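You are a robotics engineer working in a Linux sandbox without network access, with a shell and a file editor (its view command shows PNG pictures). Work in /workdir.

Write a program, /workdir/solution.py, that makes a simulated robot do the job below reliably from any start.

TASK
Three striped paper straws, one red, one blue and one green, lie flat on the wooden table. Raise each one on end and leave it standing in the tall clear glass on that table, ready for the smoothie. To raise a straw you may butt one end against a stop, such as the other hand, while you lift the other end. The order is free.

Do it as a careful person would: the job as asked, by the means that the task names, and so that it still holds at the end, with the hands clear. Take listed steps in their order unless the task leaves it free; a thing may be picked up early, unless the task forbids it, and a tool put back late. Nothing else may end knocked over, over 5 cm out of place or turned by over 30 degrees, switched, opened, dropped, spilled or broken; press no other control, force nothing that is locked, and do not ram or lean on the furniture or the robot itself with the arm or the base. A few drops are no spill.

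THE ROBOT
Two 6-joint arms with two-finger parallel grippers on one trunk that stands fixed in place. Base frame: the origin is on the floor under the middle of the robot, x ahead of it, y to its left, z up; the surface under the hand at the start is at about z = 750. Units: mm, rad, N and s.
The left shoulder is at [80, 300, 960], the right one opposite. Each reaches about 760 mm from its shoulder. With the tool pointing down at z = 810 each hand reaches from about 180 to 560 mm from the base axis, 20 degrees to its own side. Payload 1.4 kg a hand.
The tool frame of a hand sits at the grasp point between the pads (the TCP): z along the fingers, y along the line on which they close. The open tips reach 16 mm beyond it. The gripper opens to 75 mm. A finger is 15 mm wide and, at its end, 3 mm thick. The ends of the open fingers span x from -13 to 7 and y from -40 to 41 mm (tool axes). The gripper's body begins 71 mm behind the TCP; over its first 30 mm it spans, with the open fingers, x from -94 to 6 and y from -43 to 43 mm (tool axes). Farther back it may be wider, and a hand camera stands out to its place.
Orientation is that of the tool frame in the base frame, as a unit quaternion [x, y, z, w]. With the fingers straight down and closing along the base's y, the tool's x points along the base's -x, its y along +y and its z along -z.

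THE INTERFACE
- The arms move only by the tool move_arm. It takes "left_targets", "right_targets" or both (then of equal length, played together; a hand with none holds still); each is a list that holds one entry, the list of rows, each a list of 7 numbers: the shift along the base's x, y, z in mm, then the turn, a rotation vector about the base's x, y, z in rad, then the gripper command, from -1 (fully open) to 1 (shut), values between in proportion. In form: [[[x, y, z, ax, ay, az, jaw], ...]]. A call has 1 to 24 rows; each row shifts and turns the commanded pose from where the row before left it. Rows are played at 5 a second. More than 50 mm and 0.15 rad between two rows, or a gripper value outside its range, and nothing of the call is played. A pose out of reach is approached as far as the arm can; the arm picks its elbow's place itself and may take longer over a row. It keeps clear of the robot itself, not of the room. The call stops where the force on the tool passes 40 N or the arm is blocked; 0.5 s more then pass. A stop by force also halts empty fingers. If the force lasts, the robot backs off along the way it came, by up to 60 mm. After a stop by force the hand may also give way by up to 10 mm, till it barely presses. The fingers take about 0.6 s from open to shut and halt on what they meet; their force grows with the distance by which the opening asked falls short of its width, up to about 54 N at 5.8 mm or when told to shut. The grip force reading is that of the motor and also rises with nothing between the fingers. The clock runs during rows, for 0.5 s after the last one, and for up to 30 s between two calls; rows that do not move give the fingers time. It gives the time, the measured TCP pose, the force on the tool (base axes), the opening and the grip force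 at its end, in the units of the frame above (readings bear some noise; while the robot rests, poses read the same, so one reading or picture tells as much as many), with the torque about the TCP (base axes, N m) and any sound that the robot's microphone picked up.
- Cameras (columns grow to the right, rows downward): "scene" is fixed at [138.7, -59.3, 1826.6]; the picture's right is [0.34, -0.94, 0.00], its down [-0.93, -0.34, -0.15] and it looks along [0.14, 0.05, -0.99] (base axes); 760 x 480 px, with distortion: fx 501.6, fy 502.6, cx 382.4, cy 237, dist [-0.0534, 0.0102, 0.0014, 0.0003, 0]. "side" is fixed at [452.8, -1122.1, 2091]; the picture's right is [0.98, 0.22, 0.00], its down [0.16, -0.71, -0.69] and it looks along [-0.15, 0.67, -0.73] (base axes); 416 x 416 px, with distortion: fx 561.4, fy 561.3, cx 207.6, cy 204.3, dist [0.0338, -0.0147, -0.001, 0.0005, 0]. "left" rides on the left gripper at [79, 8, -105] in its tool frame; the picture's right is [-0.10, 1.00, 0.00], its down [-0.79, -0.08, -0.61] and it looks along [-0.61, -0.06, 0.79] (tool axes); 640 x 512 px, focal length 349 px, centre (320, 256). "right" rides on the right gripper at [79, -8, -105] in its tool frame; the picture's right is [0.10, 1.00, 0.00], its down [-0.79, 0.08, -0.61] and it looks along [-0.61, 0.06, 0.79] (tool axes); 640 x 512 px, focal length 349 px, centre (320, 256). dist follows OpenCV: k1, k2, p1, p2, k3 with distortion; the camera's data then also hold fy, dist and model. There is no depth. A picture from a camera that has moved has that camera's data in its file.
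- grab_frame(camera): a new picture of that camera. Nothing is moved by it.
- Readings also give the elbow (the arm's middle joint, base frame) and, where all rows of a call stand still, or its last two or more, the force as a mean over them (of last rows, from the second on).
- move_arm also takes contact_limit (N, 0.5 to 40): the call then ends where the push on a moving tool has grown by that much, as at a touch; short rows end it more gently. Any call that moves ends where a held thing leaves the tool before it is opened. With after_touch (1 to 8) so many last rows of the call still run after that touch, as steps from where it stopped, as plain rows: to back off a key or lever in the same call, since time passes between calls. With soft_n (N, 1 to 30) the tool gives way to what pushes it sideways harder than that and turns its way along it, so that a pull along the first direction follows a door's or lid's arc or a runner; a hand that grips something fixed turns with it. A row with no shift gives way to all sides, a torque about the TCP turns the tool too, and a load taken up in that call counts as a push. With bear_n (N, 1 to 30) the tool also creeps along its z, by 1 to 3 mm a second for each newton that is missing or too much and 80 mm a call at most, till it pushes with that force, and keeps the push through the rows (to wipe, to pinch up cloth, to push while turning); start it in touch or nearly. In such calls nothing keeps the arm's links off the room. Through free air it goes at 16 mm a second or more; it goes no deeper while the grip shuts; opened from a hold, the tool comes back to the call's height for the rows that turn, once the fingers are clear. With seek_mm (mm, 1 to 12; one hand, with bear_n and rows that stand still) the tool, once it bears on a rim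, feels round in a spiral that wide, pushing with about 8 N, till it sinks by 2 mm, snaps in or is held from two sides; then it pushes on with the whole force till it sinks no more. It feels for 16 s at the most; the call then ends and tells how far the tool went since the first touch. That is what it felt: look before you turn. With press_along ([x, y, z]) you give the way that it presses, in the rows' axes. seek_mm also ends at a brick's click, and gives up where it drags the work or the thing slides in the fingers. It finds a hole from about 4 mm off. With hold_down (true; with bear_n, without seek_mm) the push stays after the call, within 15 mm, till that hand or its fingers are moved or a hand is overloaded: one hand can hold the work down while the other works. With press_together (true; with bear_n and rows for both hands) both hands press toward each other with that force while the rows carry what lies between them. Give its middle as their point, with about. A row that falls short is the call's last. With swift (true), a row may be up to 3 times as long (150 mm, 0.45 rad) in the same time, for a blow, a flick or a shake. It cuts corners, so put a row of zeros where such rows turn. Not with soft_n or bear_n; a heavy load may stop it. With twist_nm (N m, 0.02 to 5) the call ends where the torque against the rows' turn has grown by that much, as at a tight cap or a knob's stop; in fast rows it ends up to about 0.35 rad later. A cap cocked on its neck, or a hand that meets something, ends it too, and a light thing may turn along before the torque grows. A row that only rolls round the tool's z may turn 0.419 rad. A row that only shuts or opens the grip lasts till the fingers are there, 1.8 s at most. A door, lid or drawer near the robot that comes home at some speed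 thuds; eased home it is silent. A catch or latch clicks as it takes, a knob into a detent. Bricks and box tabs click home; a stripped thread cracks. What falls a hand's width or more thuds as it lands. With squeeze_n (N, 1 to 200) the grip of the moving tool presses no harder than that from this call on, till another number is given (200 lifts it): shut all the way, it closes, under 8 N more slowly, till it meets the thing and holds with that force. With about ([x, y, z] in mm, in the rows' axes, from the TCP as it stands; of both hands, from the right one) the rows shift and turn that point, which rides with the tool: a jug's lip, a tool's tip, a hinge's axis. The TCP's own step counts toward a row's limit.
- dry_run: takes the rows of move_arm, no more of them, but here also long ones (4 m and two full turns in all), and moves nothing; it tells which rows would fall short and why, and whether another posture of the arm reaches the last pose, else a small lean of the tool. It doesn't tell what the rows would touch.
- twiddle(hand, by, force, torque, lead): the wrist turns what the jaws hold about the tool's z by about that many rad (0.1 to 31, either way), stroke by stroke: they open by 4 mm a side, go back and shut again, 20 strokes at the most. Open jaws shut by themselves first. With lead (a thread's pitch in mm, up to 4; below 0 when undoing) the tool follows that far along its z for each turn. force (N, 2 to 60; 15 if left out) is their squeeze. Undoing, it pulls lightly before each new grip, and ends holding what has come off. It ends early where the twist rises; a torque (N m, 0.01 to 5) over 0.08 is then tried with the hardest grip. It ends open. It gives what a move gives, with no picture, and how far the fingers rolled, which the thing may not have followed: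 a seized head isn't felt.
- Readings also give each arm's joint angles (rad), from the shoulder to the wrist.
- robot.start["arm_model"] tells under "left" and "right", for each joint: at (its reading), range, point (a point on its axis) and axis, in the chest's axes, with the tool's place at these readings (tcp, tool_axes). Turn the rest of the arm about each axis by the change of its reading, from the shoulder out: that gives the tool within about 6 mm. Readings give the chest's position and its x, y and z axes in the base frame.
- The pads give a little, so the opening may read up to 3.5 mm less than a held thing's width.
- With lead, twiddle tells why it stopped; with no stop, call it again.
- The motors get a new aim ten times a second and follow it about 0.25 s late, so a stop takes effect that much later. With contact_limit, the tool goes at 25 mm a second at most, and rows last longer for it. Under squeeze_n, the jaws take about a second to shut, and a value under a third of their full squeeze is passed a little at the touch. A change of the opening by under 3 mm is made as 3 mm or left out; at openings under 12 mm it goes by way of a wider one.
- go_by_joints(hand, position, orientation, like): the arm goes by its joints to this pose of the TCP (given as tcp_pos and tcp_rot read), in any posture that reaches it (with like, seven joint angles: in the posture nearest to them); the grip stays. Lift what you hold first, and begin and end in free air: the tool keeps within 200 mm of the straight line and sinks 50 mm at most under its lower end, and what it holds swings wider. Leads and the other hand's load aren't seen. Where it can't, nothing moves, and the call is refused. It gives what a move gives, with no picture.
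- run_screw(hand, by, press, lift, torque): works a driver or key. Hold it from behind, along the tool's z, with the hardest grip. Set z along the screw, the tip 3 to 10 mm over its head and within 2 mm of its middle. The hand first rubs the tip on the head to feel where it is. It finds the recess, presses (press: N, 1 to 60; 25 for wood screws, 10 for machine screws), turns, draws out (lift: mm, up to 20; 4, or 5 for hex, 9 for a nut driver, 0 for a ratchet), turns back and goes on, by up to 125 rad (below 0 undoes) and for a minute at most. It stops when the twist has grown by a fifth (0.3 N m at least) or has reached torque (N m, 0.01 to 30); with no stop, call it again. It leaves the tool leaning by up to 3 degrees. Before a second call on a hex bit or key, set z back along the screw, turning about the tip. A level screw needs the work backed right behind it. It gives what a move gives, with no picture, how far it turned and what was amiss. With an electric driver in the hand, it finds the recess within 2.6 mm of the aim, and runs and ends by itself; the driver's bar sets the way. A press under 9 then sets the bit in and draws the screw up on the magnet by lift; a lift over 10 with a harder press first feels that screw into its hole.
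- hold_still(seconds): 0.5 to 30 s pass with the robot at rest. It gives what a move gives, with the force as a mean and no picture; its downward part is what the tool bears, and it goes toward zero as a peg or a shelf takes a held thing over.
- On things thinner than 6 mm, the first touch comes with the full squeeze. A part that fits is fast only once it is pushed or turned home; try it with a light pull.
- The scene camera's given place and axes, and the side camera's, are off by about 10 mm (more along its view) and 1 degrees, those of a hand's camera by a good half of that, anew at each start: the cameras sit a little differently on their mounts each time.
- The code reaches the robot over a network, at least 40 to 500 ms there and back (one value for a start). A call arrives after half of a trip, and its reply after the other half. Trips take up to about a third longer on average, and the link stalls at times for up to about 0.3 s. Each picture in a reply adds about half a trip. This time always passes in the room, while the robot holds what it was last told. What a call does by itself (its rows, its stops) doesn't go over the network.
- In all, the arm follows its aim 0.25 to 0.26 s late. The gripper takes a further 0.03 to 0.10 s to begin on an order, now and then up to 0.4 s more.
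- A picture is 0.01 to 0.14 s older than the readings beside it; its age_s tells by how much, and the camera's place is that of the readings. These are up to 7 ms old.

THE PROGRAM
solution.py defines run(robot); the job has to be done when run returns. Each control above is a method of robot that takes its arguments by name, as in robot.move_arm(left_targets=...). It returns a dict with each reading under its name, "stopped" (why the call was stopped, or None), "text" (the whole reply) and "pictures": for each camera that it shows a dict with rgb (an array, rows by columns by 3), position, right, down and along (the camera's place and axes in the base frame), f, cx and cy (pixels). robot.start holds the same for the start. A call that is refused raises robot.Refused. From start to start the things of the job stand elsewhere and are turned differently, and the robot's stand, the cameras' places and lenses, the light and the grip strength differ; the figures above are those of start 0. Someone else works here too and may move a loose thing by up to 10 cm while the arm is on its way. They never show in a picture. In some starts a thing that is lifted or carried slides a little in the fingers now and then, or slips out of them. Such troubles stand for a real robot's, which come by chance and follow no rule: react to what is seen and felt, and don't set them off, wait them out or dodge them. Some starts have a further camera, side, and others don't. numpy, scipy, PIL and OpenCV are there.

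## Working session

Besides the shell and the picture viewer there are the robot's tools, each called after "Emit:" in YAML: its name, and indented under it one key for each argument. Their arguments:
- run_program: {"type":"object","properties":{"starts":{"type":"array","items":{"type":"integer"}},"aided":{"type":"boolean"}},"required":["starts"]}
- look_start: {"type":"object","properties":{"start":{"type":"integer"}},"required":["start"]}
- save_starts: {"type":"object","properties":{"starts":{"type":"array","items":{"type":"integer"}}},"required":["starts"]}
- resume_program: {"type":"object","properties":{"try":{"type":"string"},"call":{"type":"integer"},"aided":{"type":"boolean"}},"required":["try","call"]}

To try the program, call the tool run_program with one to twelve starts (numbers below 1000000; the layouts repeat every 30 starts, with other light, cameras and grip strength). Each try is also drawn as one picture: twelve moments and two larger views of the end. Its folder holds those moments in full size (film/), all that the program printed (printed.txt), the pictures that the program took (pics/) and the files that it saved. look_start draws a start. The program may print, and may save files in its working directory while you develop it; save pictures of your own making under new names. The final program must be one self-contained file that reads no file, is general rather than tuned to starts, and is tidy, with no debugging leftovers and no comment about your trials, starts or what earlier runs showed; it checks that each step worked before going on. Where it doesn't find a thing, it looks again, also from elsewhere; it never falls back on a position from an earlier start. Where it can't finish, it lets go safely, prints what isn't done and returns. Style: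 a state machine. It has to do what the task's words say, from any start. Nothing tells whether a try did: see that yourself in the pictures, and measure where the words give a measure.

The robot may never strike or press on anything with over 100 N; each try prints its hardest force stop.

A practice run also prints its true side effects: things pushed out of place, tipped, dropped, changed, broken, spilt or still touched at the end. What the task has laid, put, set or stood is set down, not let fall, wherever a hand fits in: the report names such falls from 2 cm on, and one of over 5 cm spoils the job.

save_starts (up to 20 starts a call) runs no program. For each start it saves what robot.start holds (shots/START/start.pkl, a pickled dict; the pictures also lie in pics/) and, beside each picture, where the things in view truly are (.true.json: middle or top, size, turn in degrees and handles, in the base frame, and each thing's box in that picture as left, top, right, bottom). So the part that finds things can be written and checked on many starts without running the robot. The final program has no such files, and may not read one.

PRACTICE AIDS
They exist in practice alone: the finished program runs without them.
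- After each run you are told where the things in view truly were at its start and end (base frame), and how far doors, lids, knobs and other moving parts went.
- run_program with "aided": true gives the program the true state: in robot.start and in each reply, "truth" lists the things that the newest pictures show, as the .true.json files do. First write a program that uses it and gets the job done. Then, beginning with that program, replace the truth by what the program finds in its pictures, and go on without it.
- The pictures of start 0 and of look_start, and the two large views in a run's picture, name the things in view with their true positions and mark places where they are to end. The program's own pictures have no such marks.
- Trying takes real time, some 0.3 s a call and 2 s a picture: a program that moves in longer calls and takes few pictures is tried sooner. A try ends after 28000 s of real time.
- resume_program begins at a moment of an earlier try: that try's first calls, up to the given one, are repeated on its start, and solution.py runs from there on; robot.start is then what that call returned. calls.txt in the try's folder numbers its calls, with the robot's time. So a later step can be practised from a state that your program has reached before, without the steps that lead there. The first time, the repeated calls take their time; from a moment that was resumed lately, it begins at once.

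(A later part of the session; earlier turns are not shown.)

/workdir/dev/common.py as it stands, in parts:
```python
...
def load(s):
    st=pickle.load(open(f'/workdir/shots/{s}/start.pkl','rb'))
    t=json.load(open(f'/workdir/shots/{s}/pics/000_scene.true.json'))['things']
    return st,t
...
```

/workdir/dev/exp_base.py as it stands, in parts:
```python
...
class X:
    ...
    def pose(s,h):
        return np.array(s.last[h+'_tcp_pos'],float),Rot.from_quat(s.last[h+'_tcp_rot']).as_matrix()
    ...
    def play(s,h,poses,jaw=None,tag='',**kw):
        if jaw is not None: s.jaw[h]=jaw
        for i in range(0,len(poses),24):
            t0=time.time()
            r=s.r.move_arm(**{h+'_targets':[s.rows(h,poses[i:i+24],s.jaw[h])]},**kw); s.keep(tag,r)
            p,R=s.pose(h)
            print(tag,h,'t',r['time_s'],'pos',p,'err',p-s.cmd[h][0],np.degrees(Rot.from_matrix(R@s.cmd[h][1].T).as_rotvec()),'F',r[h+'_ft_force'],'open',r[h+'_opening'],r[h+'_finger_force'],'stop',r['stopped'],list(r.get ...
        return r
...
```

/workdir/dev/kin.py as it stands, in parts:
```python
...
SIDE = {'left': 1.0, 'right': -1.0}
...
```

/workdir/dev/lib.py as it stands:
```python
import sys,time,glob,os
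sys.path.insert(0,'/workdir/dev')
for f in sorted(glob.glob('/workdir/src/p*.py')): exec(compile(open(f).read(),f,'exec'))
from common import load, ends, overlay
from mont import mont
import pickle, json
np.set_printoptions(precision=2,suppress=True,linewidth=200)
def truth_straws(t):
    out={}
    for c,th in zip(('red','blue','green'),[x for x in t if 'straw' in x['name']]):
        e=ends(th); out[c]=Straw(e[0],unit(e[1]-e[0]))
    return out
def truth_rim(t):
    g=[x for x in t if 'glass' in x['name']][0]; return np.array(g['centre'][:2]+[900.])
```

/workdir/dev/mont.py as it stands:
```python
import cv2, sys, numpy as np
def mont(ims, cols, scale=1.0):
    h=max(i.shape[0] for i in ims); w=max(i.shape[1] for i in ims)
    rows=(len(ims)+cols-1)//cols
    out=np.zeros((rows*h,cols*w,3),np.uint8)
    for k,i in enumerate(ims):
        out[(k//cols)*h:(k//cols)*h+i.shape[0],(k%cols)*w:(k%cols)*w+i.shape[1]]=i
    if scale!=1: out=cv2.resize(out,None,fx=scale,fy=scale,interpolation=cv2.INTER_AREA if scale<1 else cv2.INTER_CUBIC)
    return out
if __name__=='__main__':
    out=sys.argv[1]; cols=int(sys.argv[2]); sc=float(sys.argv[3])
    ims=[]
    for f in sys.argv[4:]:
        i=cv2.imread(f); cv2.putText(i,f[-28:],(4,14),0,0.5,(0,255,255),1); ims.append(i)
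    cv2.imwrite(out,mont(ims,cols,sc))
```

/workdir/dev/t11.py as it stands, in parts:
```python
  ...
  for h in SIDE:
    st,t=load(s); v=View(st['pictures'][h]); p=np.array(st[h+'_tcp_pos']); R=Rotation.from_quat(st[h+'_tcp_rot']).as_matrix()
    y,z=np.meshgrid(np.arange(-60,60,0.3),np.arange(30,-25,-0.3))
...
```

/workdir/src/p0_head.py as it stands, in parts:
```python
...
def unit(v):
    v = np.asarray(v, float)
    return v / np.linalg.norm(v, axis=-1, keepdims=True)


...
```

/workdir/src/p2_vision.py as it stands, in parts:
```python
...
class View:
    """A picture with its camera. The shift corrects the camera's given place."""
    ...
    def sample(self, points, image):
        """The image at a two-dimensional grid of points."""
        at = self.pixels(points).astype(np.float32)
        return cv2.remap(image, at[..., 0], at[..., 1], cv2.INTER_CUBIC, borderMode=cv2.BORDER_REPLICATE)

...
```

View /workdir/v/a.png

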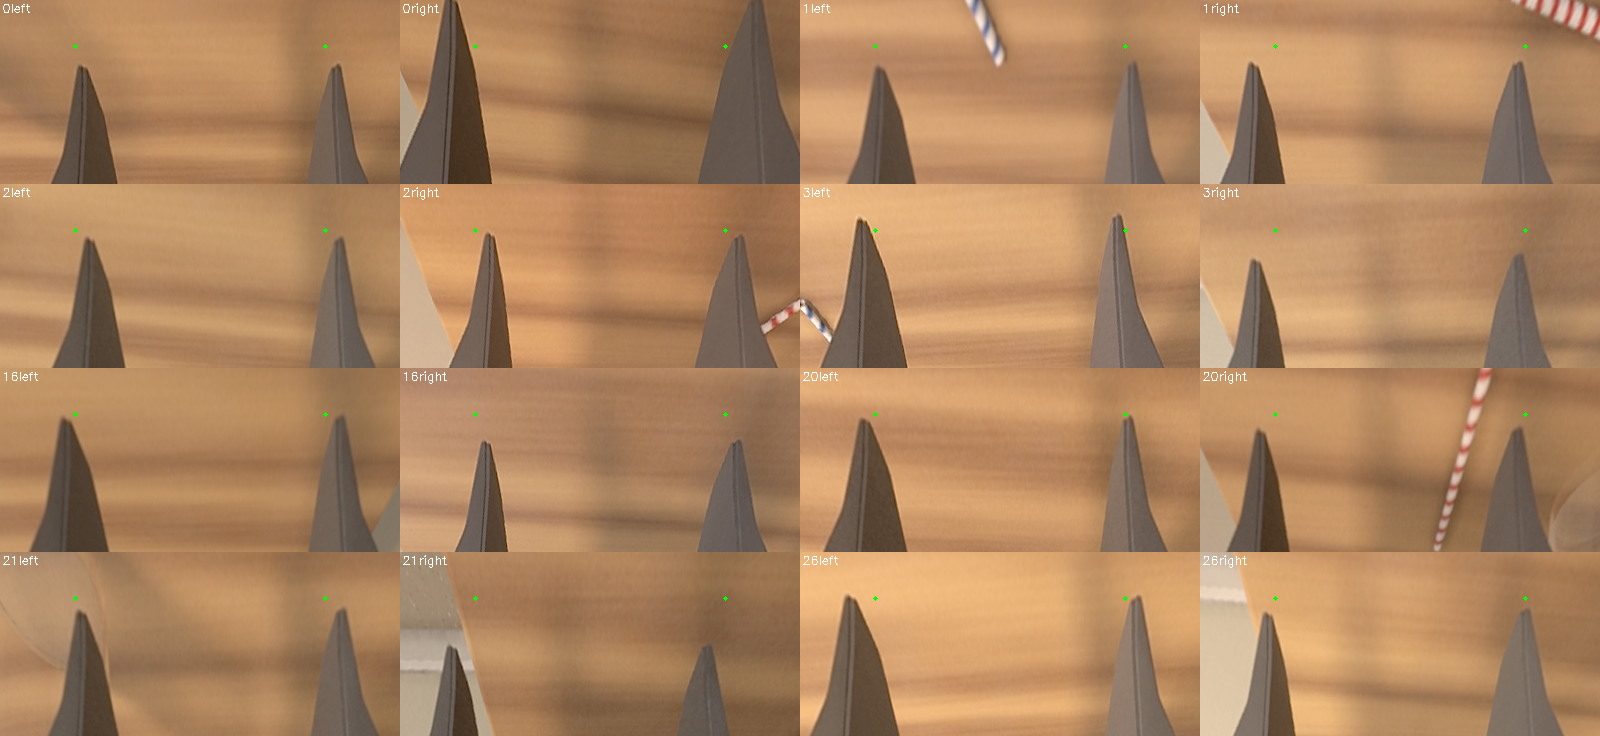

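```bash
cd /workdir && cat >> src/p2_vision.py <<'EOF'
def camera_correction(view, pose, opening):
    """How far a hand's camera sits from its given place (tool frame), judged by where it sees the finger tips."""
    step = 0.5
    y, z = np.meshgrid(np.arange(-16.0, 16.1, step), np.arange(8.0, -22.0, -step))
    wedge = ((z <= 0.0) & (np.abs(y) < 1.6 - 0.26 * z)).astype(np.float32)
    pattern = cv2.GaussianBlur(wedge, (0, 0), 2.5 / step) - cv2.GaussianBlur(wedge, (0, 0), 0.6 / step)
    apex = np.unravel_index(np.argmin(y ** 2 + z ** 2), y.shape)
    y, z = np.meshgrid(np.arange(-32.0, 32.1, step), np.arange(36.0, -46.0, -step))
    camera = (view.place - pose[0]) @ pose[1]
    crosswise, offsets = [], []
    for side in (-1.0, 1.0):
        tip = np.array([6.0, side * (opening / 2 + 1.3), 15.0])
        grid = tip + np.stack([np.zeros(y.shape), y, z], -1)
        red = view.sample(pose[0] + grid @ pose[1].T, np.ascontiguousarray(view.shade[..., 0]))
        match = cv2.matchTemplate(red, pattern - pattern.mean(), cv2.TM_CCORR)
        at = np.unravel_index(np.argmax(match), match.shape)
        ray = unit(grid[at[0] + apex[0], at[1] + apex[1]] - camera)
        crosswise.append(np.eye(3) - np.outer(ray, ray))
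        offsets.append(crosswise[-1] @ (tip - camera))
    shift, misfit = np.linalg.lstsq(np.vstack(crosswise), np.concatenate(offsets), rcond=None)[:2]
    return shift if np.linalg.norm(shift) < 18.0 and misfit.sum() < 6.0 else np.zeros(3)


EOF
cat > dev/t12.py <<'EOF'
from lib import *
ims=[];out=[]
for s in range(40):
  for h in SIDE:
    st,t=load(s); v=View(st['pictures'][h]); p=np.array(st[h+'_tcp_pos']); R=Rotation.from_quat(st[h+'_tcp_rot']).as_matrix()
    c=camera_correction(v,(p,R),st[h+'_opening']); out.append(c)
    v=View(st['pictures'][h],R@c)
    y,z=np.meshgrid(np.arange(-55,55,0.5),np.arange(26,-10,-0.5))
    P=p+np.stack([6+0*y,y,z],-1)@R.T
    im=v.sample(P,v.rgb)[...,::-1].copy()
    im=((im/255.)**0.6*255).astype('u1')
    for yy in (-38.8,38.8): cv2.circle(im,(int((yy+55)/.5),int((26-15)/.5)),1,(0,255,0),-1)
    cv2.putText(im,f'{s}{h[0]} {np.round(c)}',(50,62),0,0.4,(255,255,255),1); ims.append(im)
out=np.array(out); print(out.mean(0),out.std(0),np.abs(out).max(0),(np.abs(out).sum(1)==0).sum())
cv2.imwrite('v/a.png',mont(ims,7))
EOF
python3 dev/t12.py
```

```text
[-0.21  0.43  1.41] [4.87 3.32 4.59] [13.43 12.55 13.91] 10
```

View /workdir/v/a.png

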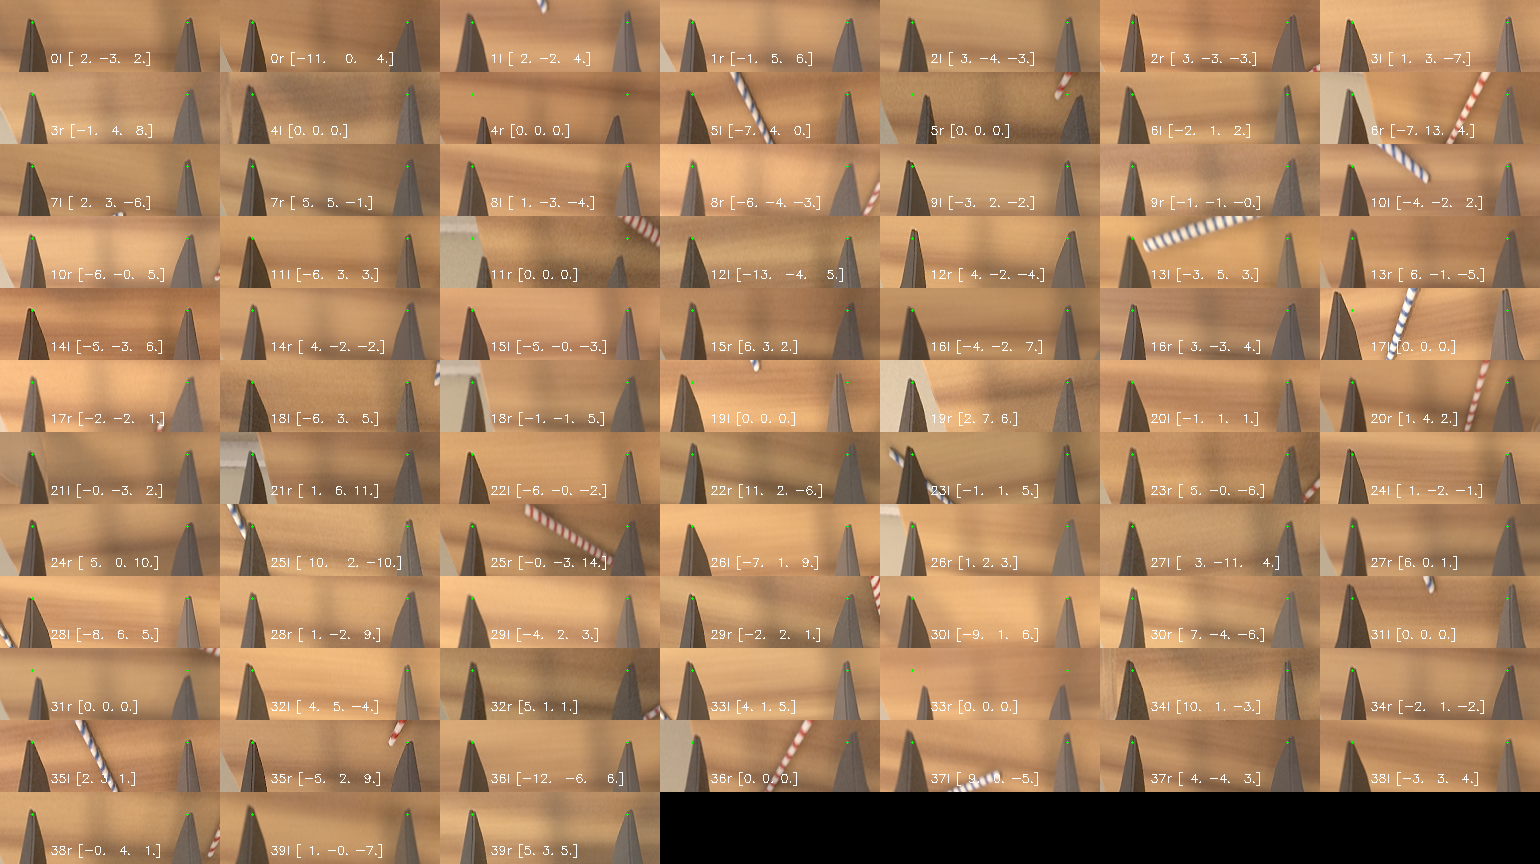

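```bash
cd /workdir && sed -i 's/return shift if np.linalg.norm(shift) < 18.0 and misfit.sum() < 6.0 else np.zeros(3)/DBG.append((shift,misfit)); return shift if np.linalg.norm(shift) < 26.0 and misfit.sum() < 16.0 else np.zeros(3)/; s/np.arange(-32.0, 32.1, step), np.arange(36.0, -46.0, -step)/np.arange(-36.0, 36.1, step), np.arange(44.0, -52.0, -step)/' src/p2_vision.py && sed -i 's/^import sys,time,glob,os/import sys,time,glob,os\nDBG=[]/' dev/lib.py && cat >> dev/t12.py <<'EOF'
print([(i//2,np.round(s).tolist(),round(float(m.sum()),1)) for i,(s,m) in enumerate(DBG) if np.linalg.norm(s)>15 or m.sum()>3])
EOF
python3 dev/t12.py
```

```text
[0.28 0.31 1.35] [5.39 3.44 4.72] [13.43 12.72 13.91] 2
[(1, [2.0, -2.0, 4.0], 3.9), (2, [3.0, -3.0, -3.0], 3.8), (4, [-2.0, -3.0, 7.0], 13.1), (4, [13.0, -0.0, -4.0], 8.1), (5, [2.0, -6.0, 1.0], 8.5), (6, [-8.0, 13.0, 4.0], 0.2), (9, [-1.0, -1.0, -0.0], 3.2), (11, [11.0, -1.0, -3.0], 11.8), (12, [4.0, -2.0, -4.0], 5.6), (14, [4.0, -2.0, -2.0], 4.7), (16, [3.0, -3.0, 4.0], 3.3), (17, [-6.0, 1.0, 8.0], 16.4), (18, [-1.0, -1.0, 5.0], 3.4), (19, [1.0, 3.0, -0.0], 6.7), (22, [11.0, 2.0, -6.0], 4.2), (23, [-1.0, 1.0, 5.0], 4.2), (23, [5.0, -0.0, -6.0], 3.2), (25, [-0.0, -3.0, 14.0], 4.0), (27, [6.0, 0.0, 1.0], 5.4), (28, [1.0, -2.0, 9.0], 4.8), (31, [-4.0, -4.0, 10.0], 32.1), (31, [4.0, -1.0, -0.0], 6.9), (33, [4.0, 1.0, 5.0], 5.1), (33, [10.0, -2.0, -3.0], 7.4), (34, [10.0, 1.0, -3.0], 4.2), (36, [-12.0, -6.0, 6.0], 0.0), (36, [1.0, -1.0, -2.0], 7.8), (37, [9.0, 0.0, -5.0], 4.7)]
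```

View /workdir/v/a.png

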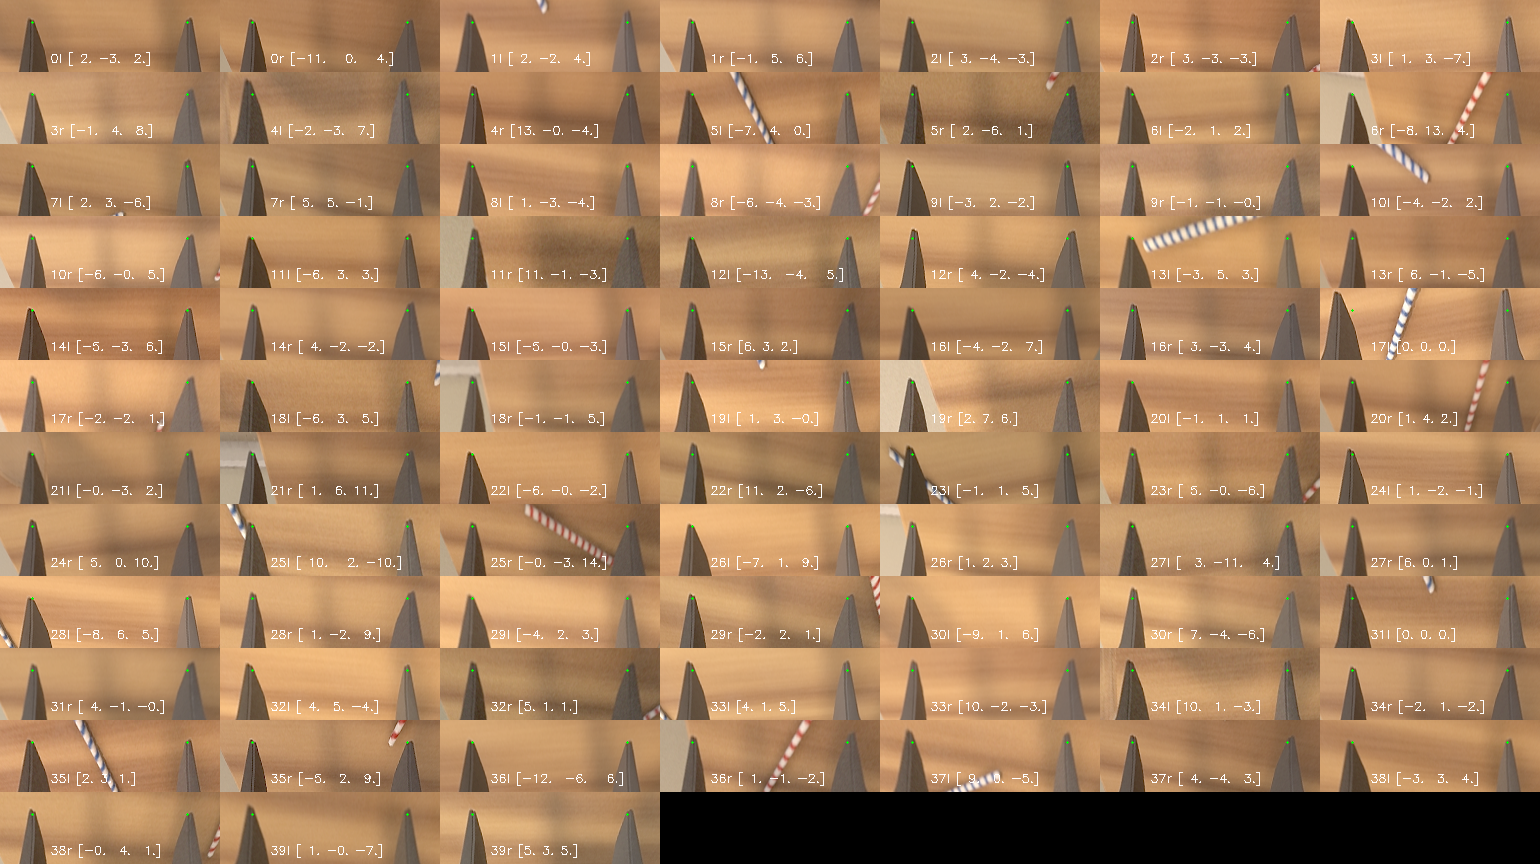

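```bash
cd /workdir && python3 - <<'EOF'
s=open('src/p2_vision.py').read()
s=s.replace("""    wedge = ((z <= 0.0) & (np.abs(y) < 1.6 - 0.26 * z)).astype(np.float32)
    pattern = cv2.GaussianBlur(wedge, (0, 0), 2.5 / step) - cv2.GaussianBlur(wedge, (0, 0), 0.6 / step)
""","""    wedge = ((z <= 0.0) & (np.abs(y) < 1.6 - 0.26 * z)) * np.exp(z / 9.0)
    pattern = np.float32(cv2.GaussianBlur(wedge, (0, 0), 2.0 / step) - cv2.GaussianBlur(wedge, (0, 0), 0.5 / step))
""")
s=s.replace("tip = np.array([6.0, side * (opening / 2 + 1.3), 15.0])","tip = np.array([6.0, side * (opening / 2 + 1.3), 16.0])")
open('src/p2_vision.py','w').write(s)
EOF
sed -i 's/(26-15)/(26-16)/' dev/t12.py; python3 dev/t12.py
```

```text
[-0.26  0.33  2.24] [5.47 3.52 5.03] [13.75 12.92 15.39] 3
[(1, [-2.0, -6.0, 17.0], 41.9), (4, [-5.0, -5.0, 16.0], 44.1), (6, [-8.0, 13.0, 5.0], 0.2), (11, [12.0, -2.0, -4.0], 5.3), (12, [-14.0, -3.0, 7.0], 0.0), (19, [-1.0, 2.0, 7.0], 22.9), (25, [-1.0, -3.0, 15.0], 0.6), (33, [10.0, -2.0, -3.0], 3.2), (34, [10.0, 1.0, -3.0], 3.3), (36, [-13.0, -6.0, 8.0], 0.0)]
```

View /workdir/v/a.png

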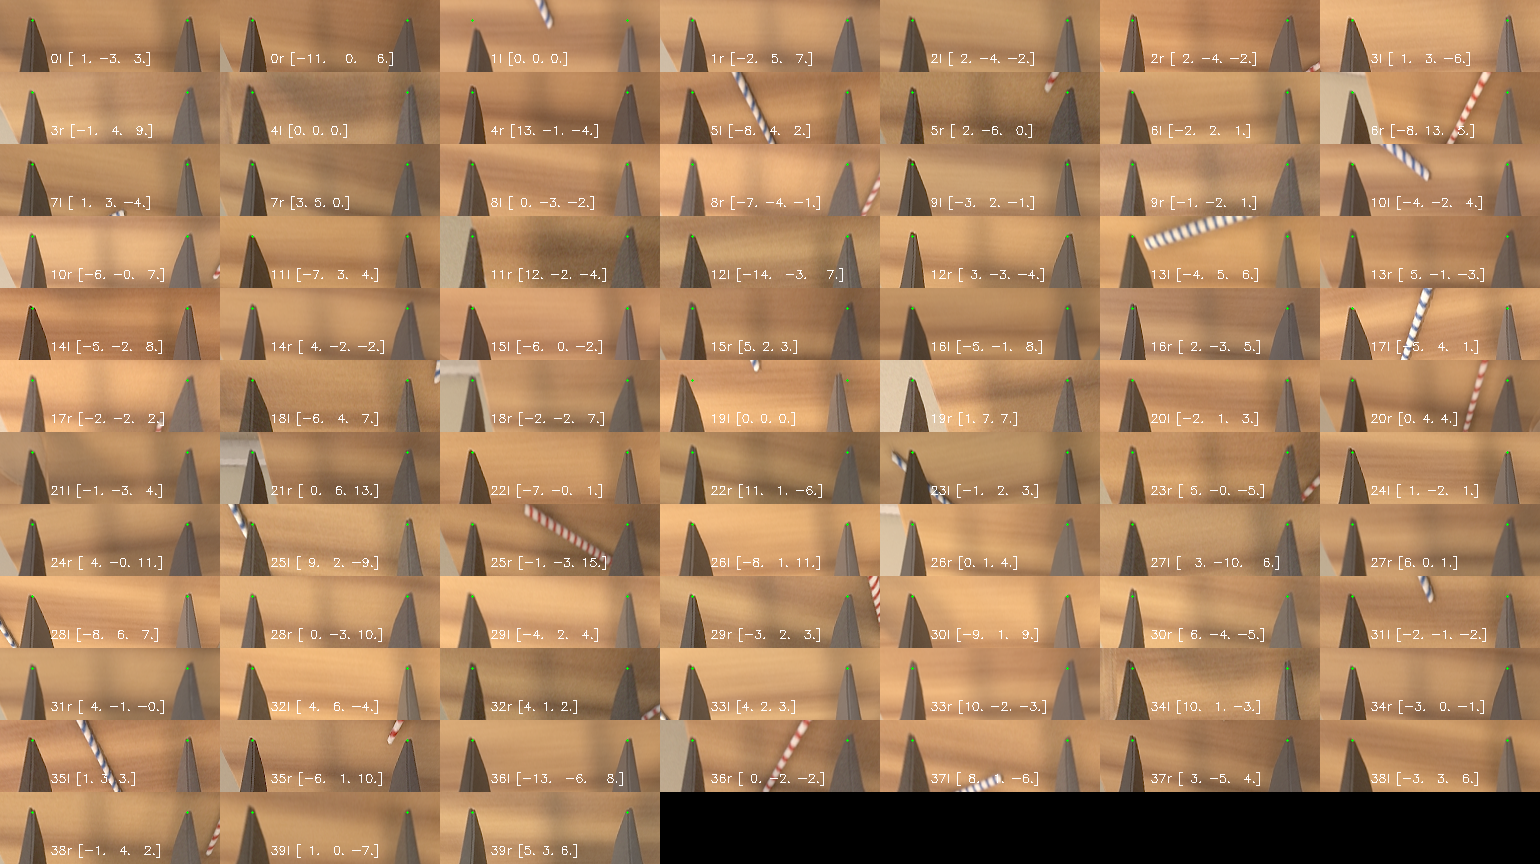

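```bash
cd /workdir && python3 - <<'EOF'
s=open('src/p2_vision.py').read()
s=s.replace("""        match = cv2.matchTemplate(red, pattern - pattern.mean(), cv2.TM_CCORR)
""","""        table = np.percentile(red, 70)
        match = cv2.matchTemplate(np.clip(red, table - 0.55, table), pattern - pattern.mean(), cv2.TM_CCORR)
""")
s=s.replace("opening / 2 + 1.3), 16.0","opening / 2 + 1.7), 15.5")
open('src/p2_vision.py','w').write(s)
EOF
sed -i 's/(26-16)/(26-15.5)/; s/38\.8/39.2/g' dev/t12.py; python3 dev/t12.py
```

```text
[0.22 0.29 0.35] [5.64 3.61 5.47] [13.32 12.91 16.86] 2
[(1, [-1.0, -5.0, 15.0], 44.4), (4, [-5.0, -4.0, 14.0], 49.0), (4, [13.0, -1.0, -7.0], 0.2), (6, [-7.0, 13.0, 3.0], 0.1), (19, [1.0, 3.0, 1.0], 11.2), (22, [12.0, 1.0, -9.0], 0.2), (29, [-11.0, -3.0, 17.0], 0.2), (34, [10.0, 1.0, -4.0], 5.2), (36, [-12.0, -6.0, 7.0], 0.1)]
```

View /workdir/v/a.png

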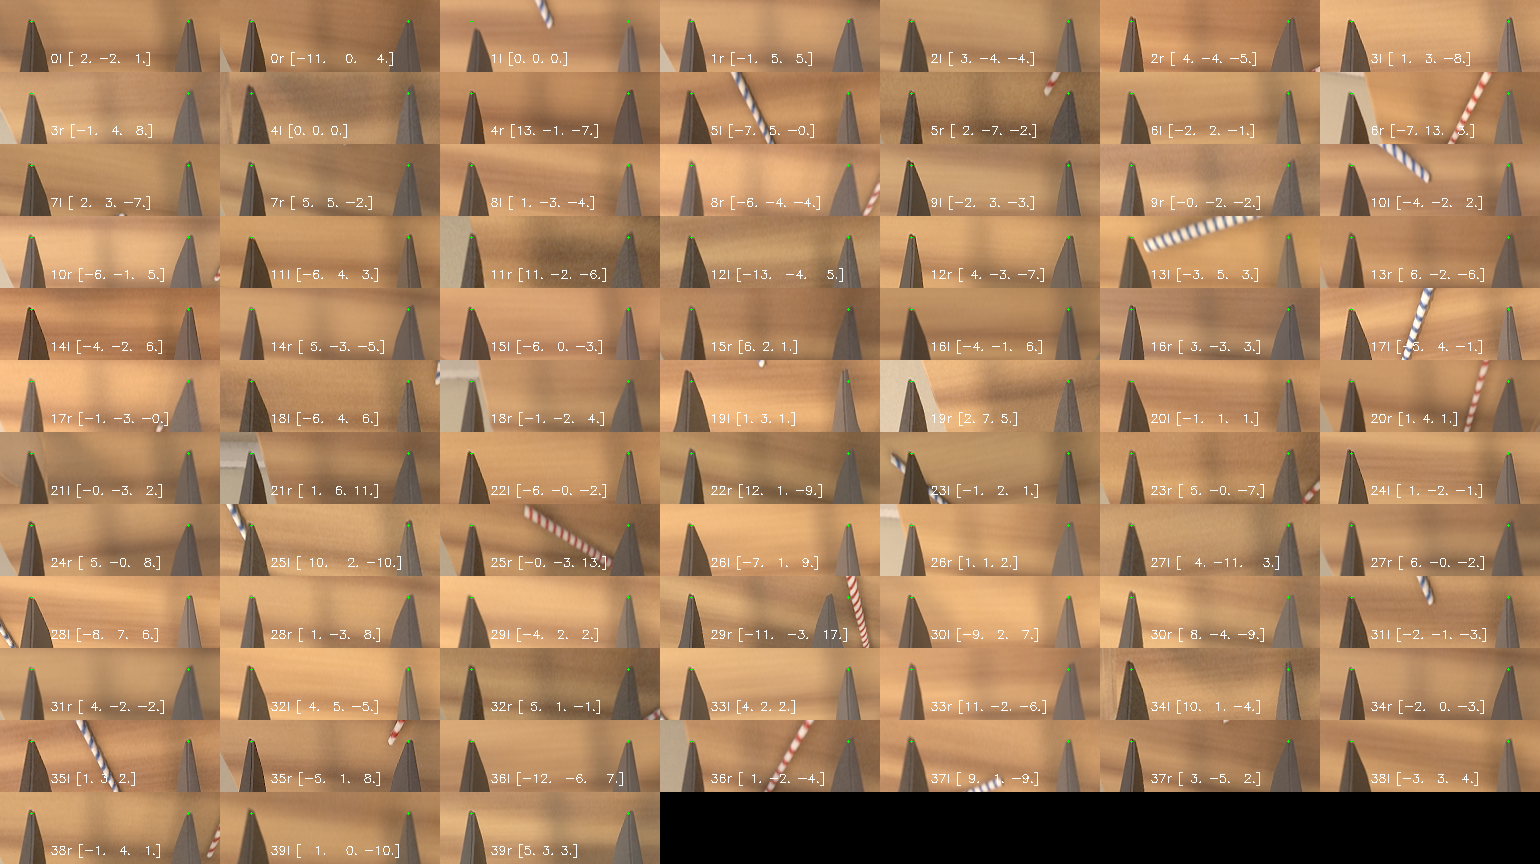

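```bash
cd /workdir && python3 - <<'EOF'
s=open('src/p2_vision.py').read()
s=s.replace("""        red = view.sample(pose[0] + grid @ pose[1].T, np.ascontiguousarray(view.shade[..., 0]))
        table = np.percentile(red, 70)
        match = cv2.matchTemplate(np.clip(red, table - 0.55, table), pattern - pattern.mean(), cv2.TM_CCORR)
""","""        woody = view.sample(pose[0] + grid @ pose[1].T, view.shade) @ np.float32([1.7, 0.0, -0.7])
        table = np.percentile(woody, 70)
        match = cv2.matchTemplate(np.clip(woody, table - 1.0, table), pattern - pattern.mean(), cv2.TM_CCORR)
""").replace("np.exp(z / 9.0)","np.exp(z / 12.0)")
open('src/p2_vision.py','w').write(s)
EOF
python3 dev/t12.py
```

```text
[0.54 0.4  0.33] [5.48 3.58 4.97] [13.29 12.91 13.25] 0
[(6, [-7.0, 13.0, 3.0], 0.1), (11, [12.0, -1.0, -5.0], 5.3), (19, [1.0, 3.0, -1.0], 5.0), (33, [11.0, -2.0, -6.0], 3.3), (34, [10.0, 1.0, -3.0], 4.2)]
```

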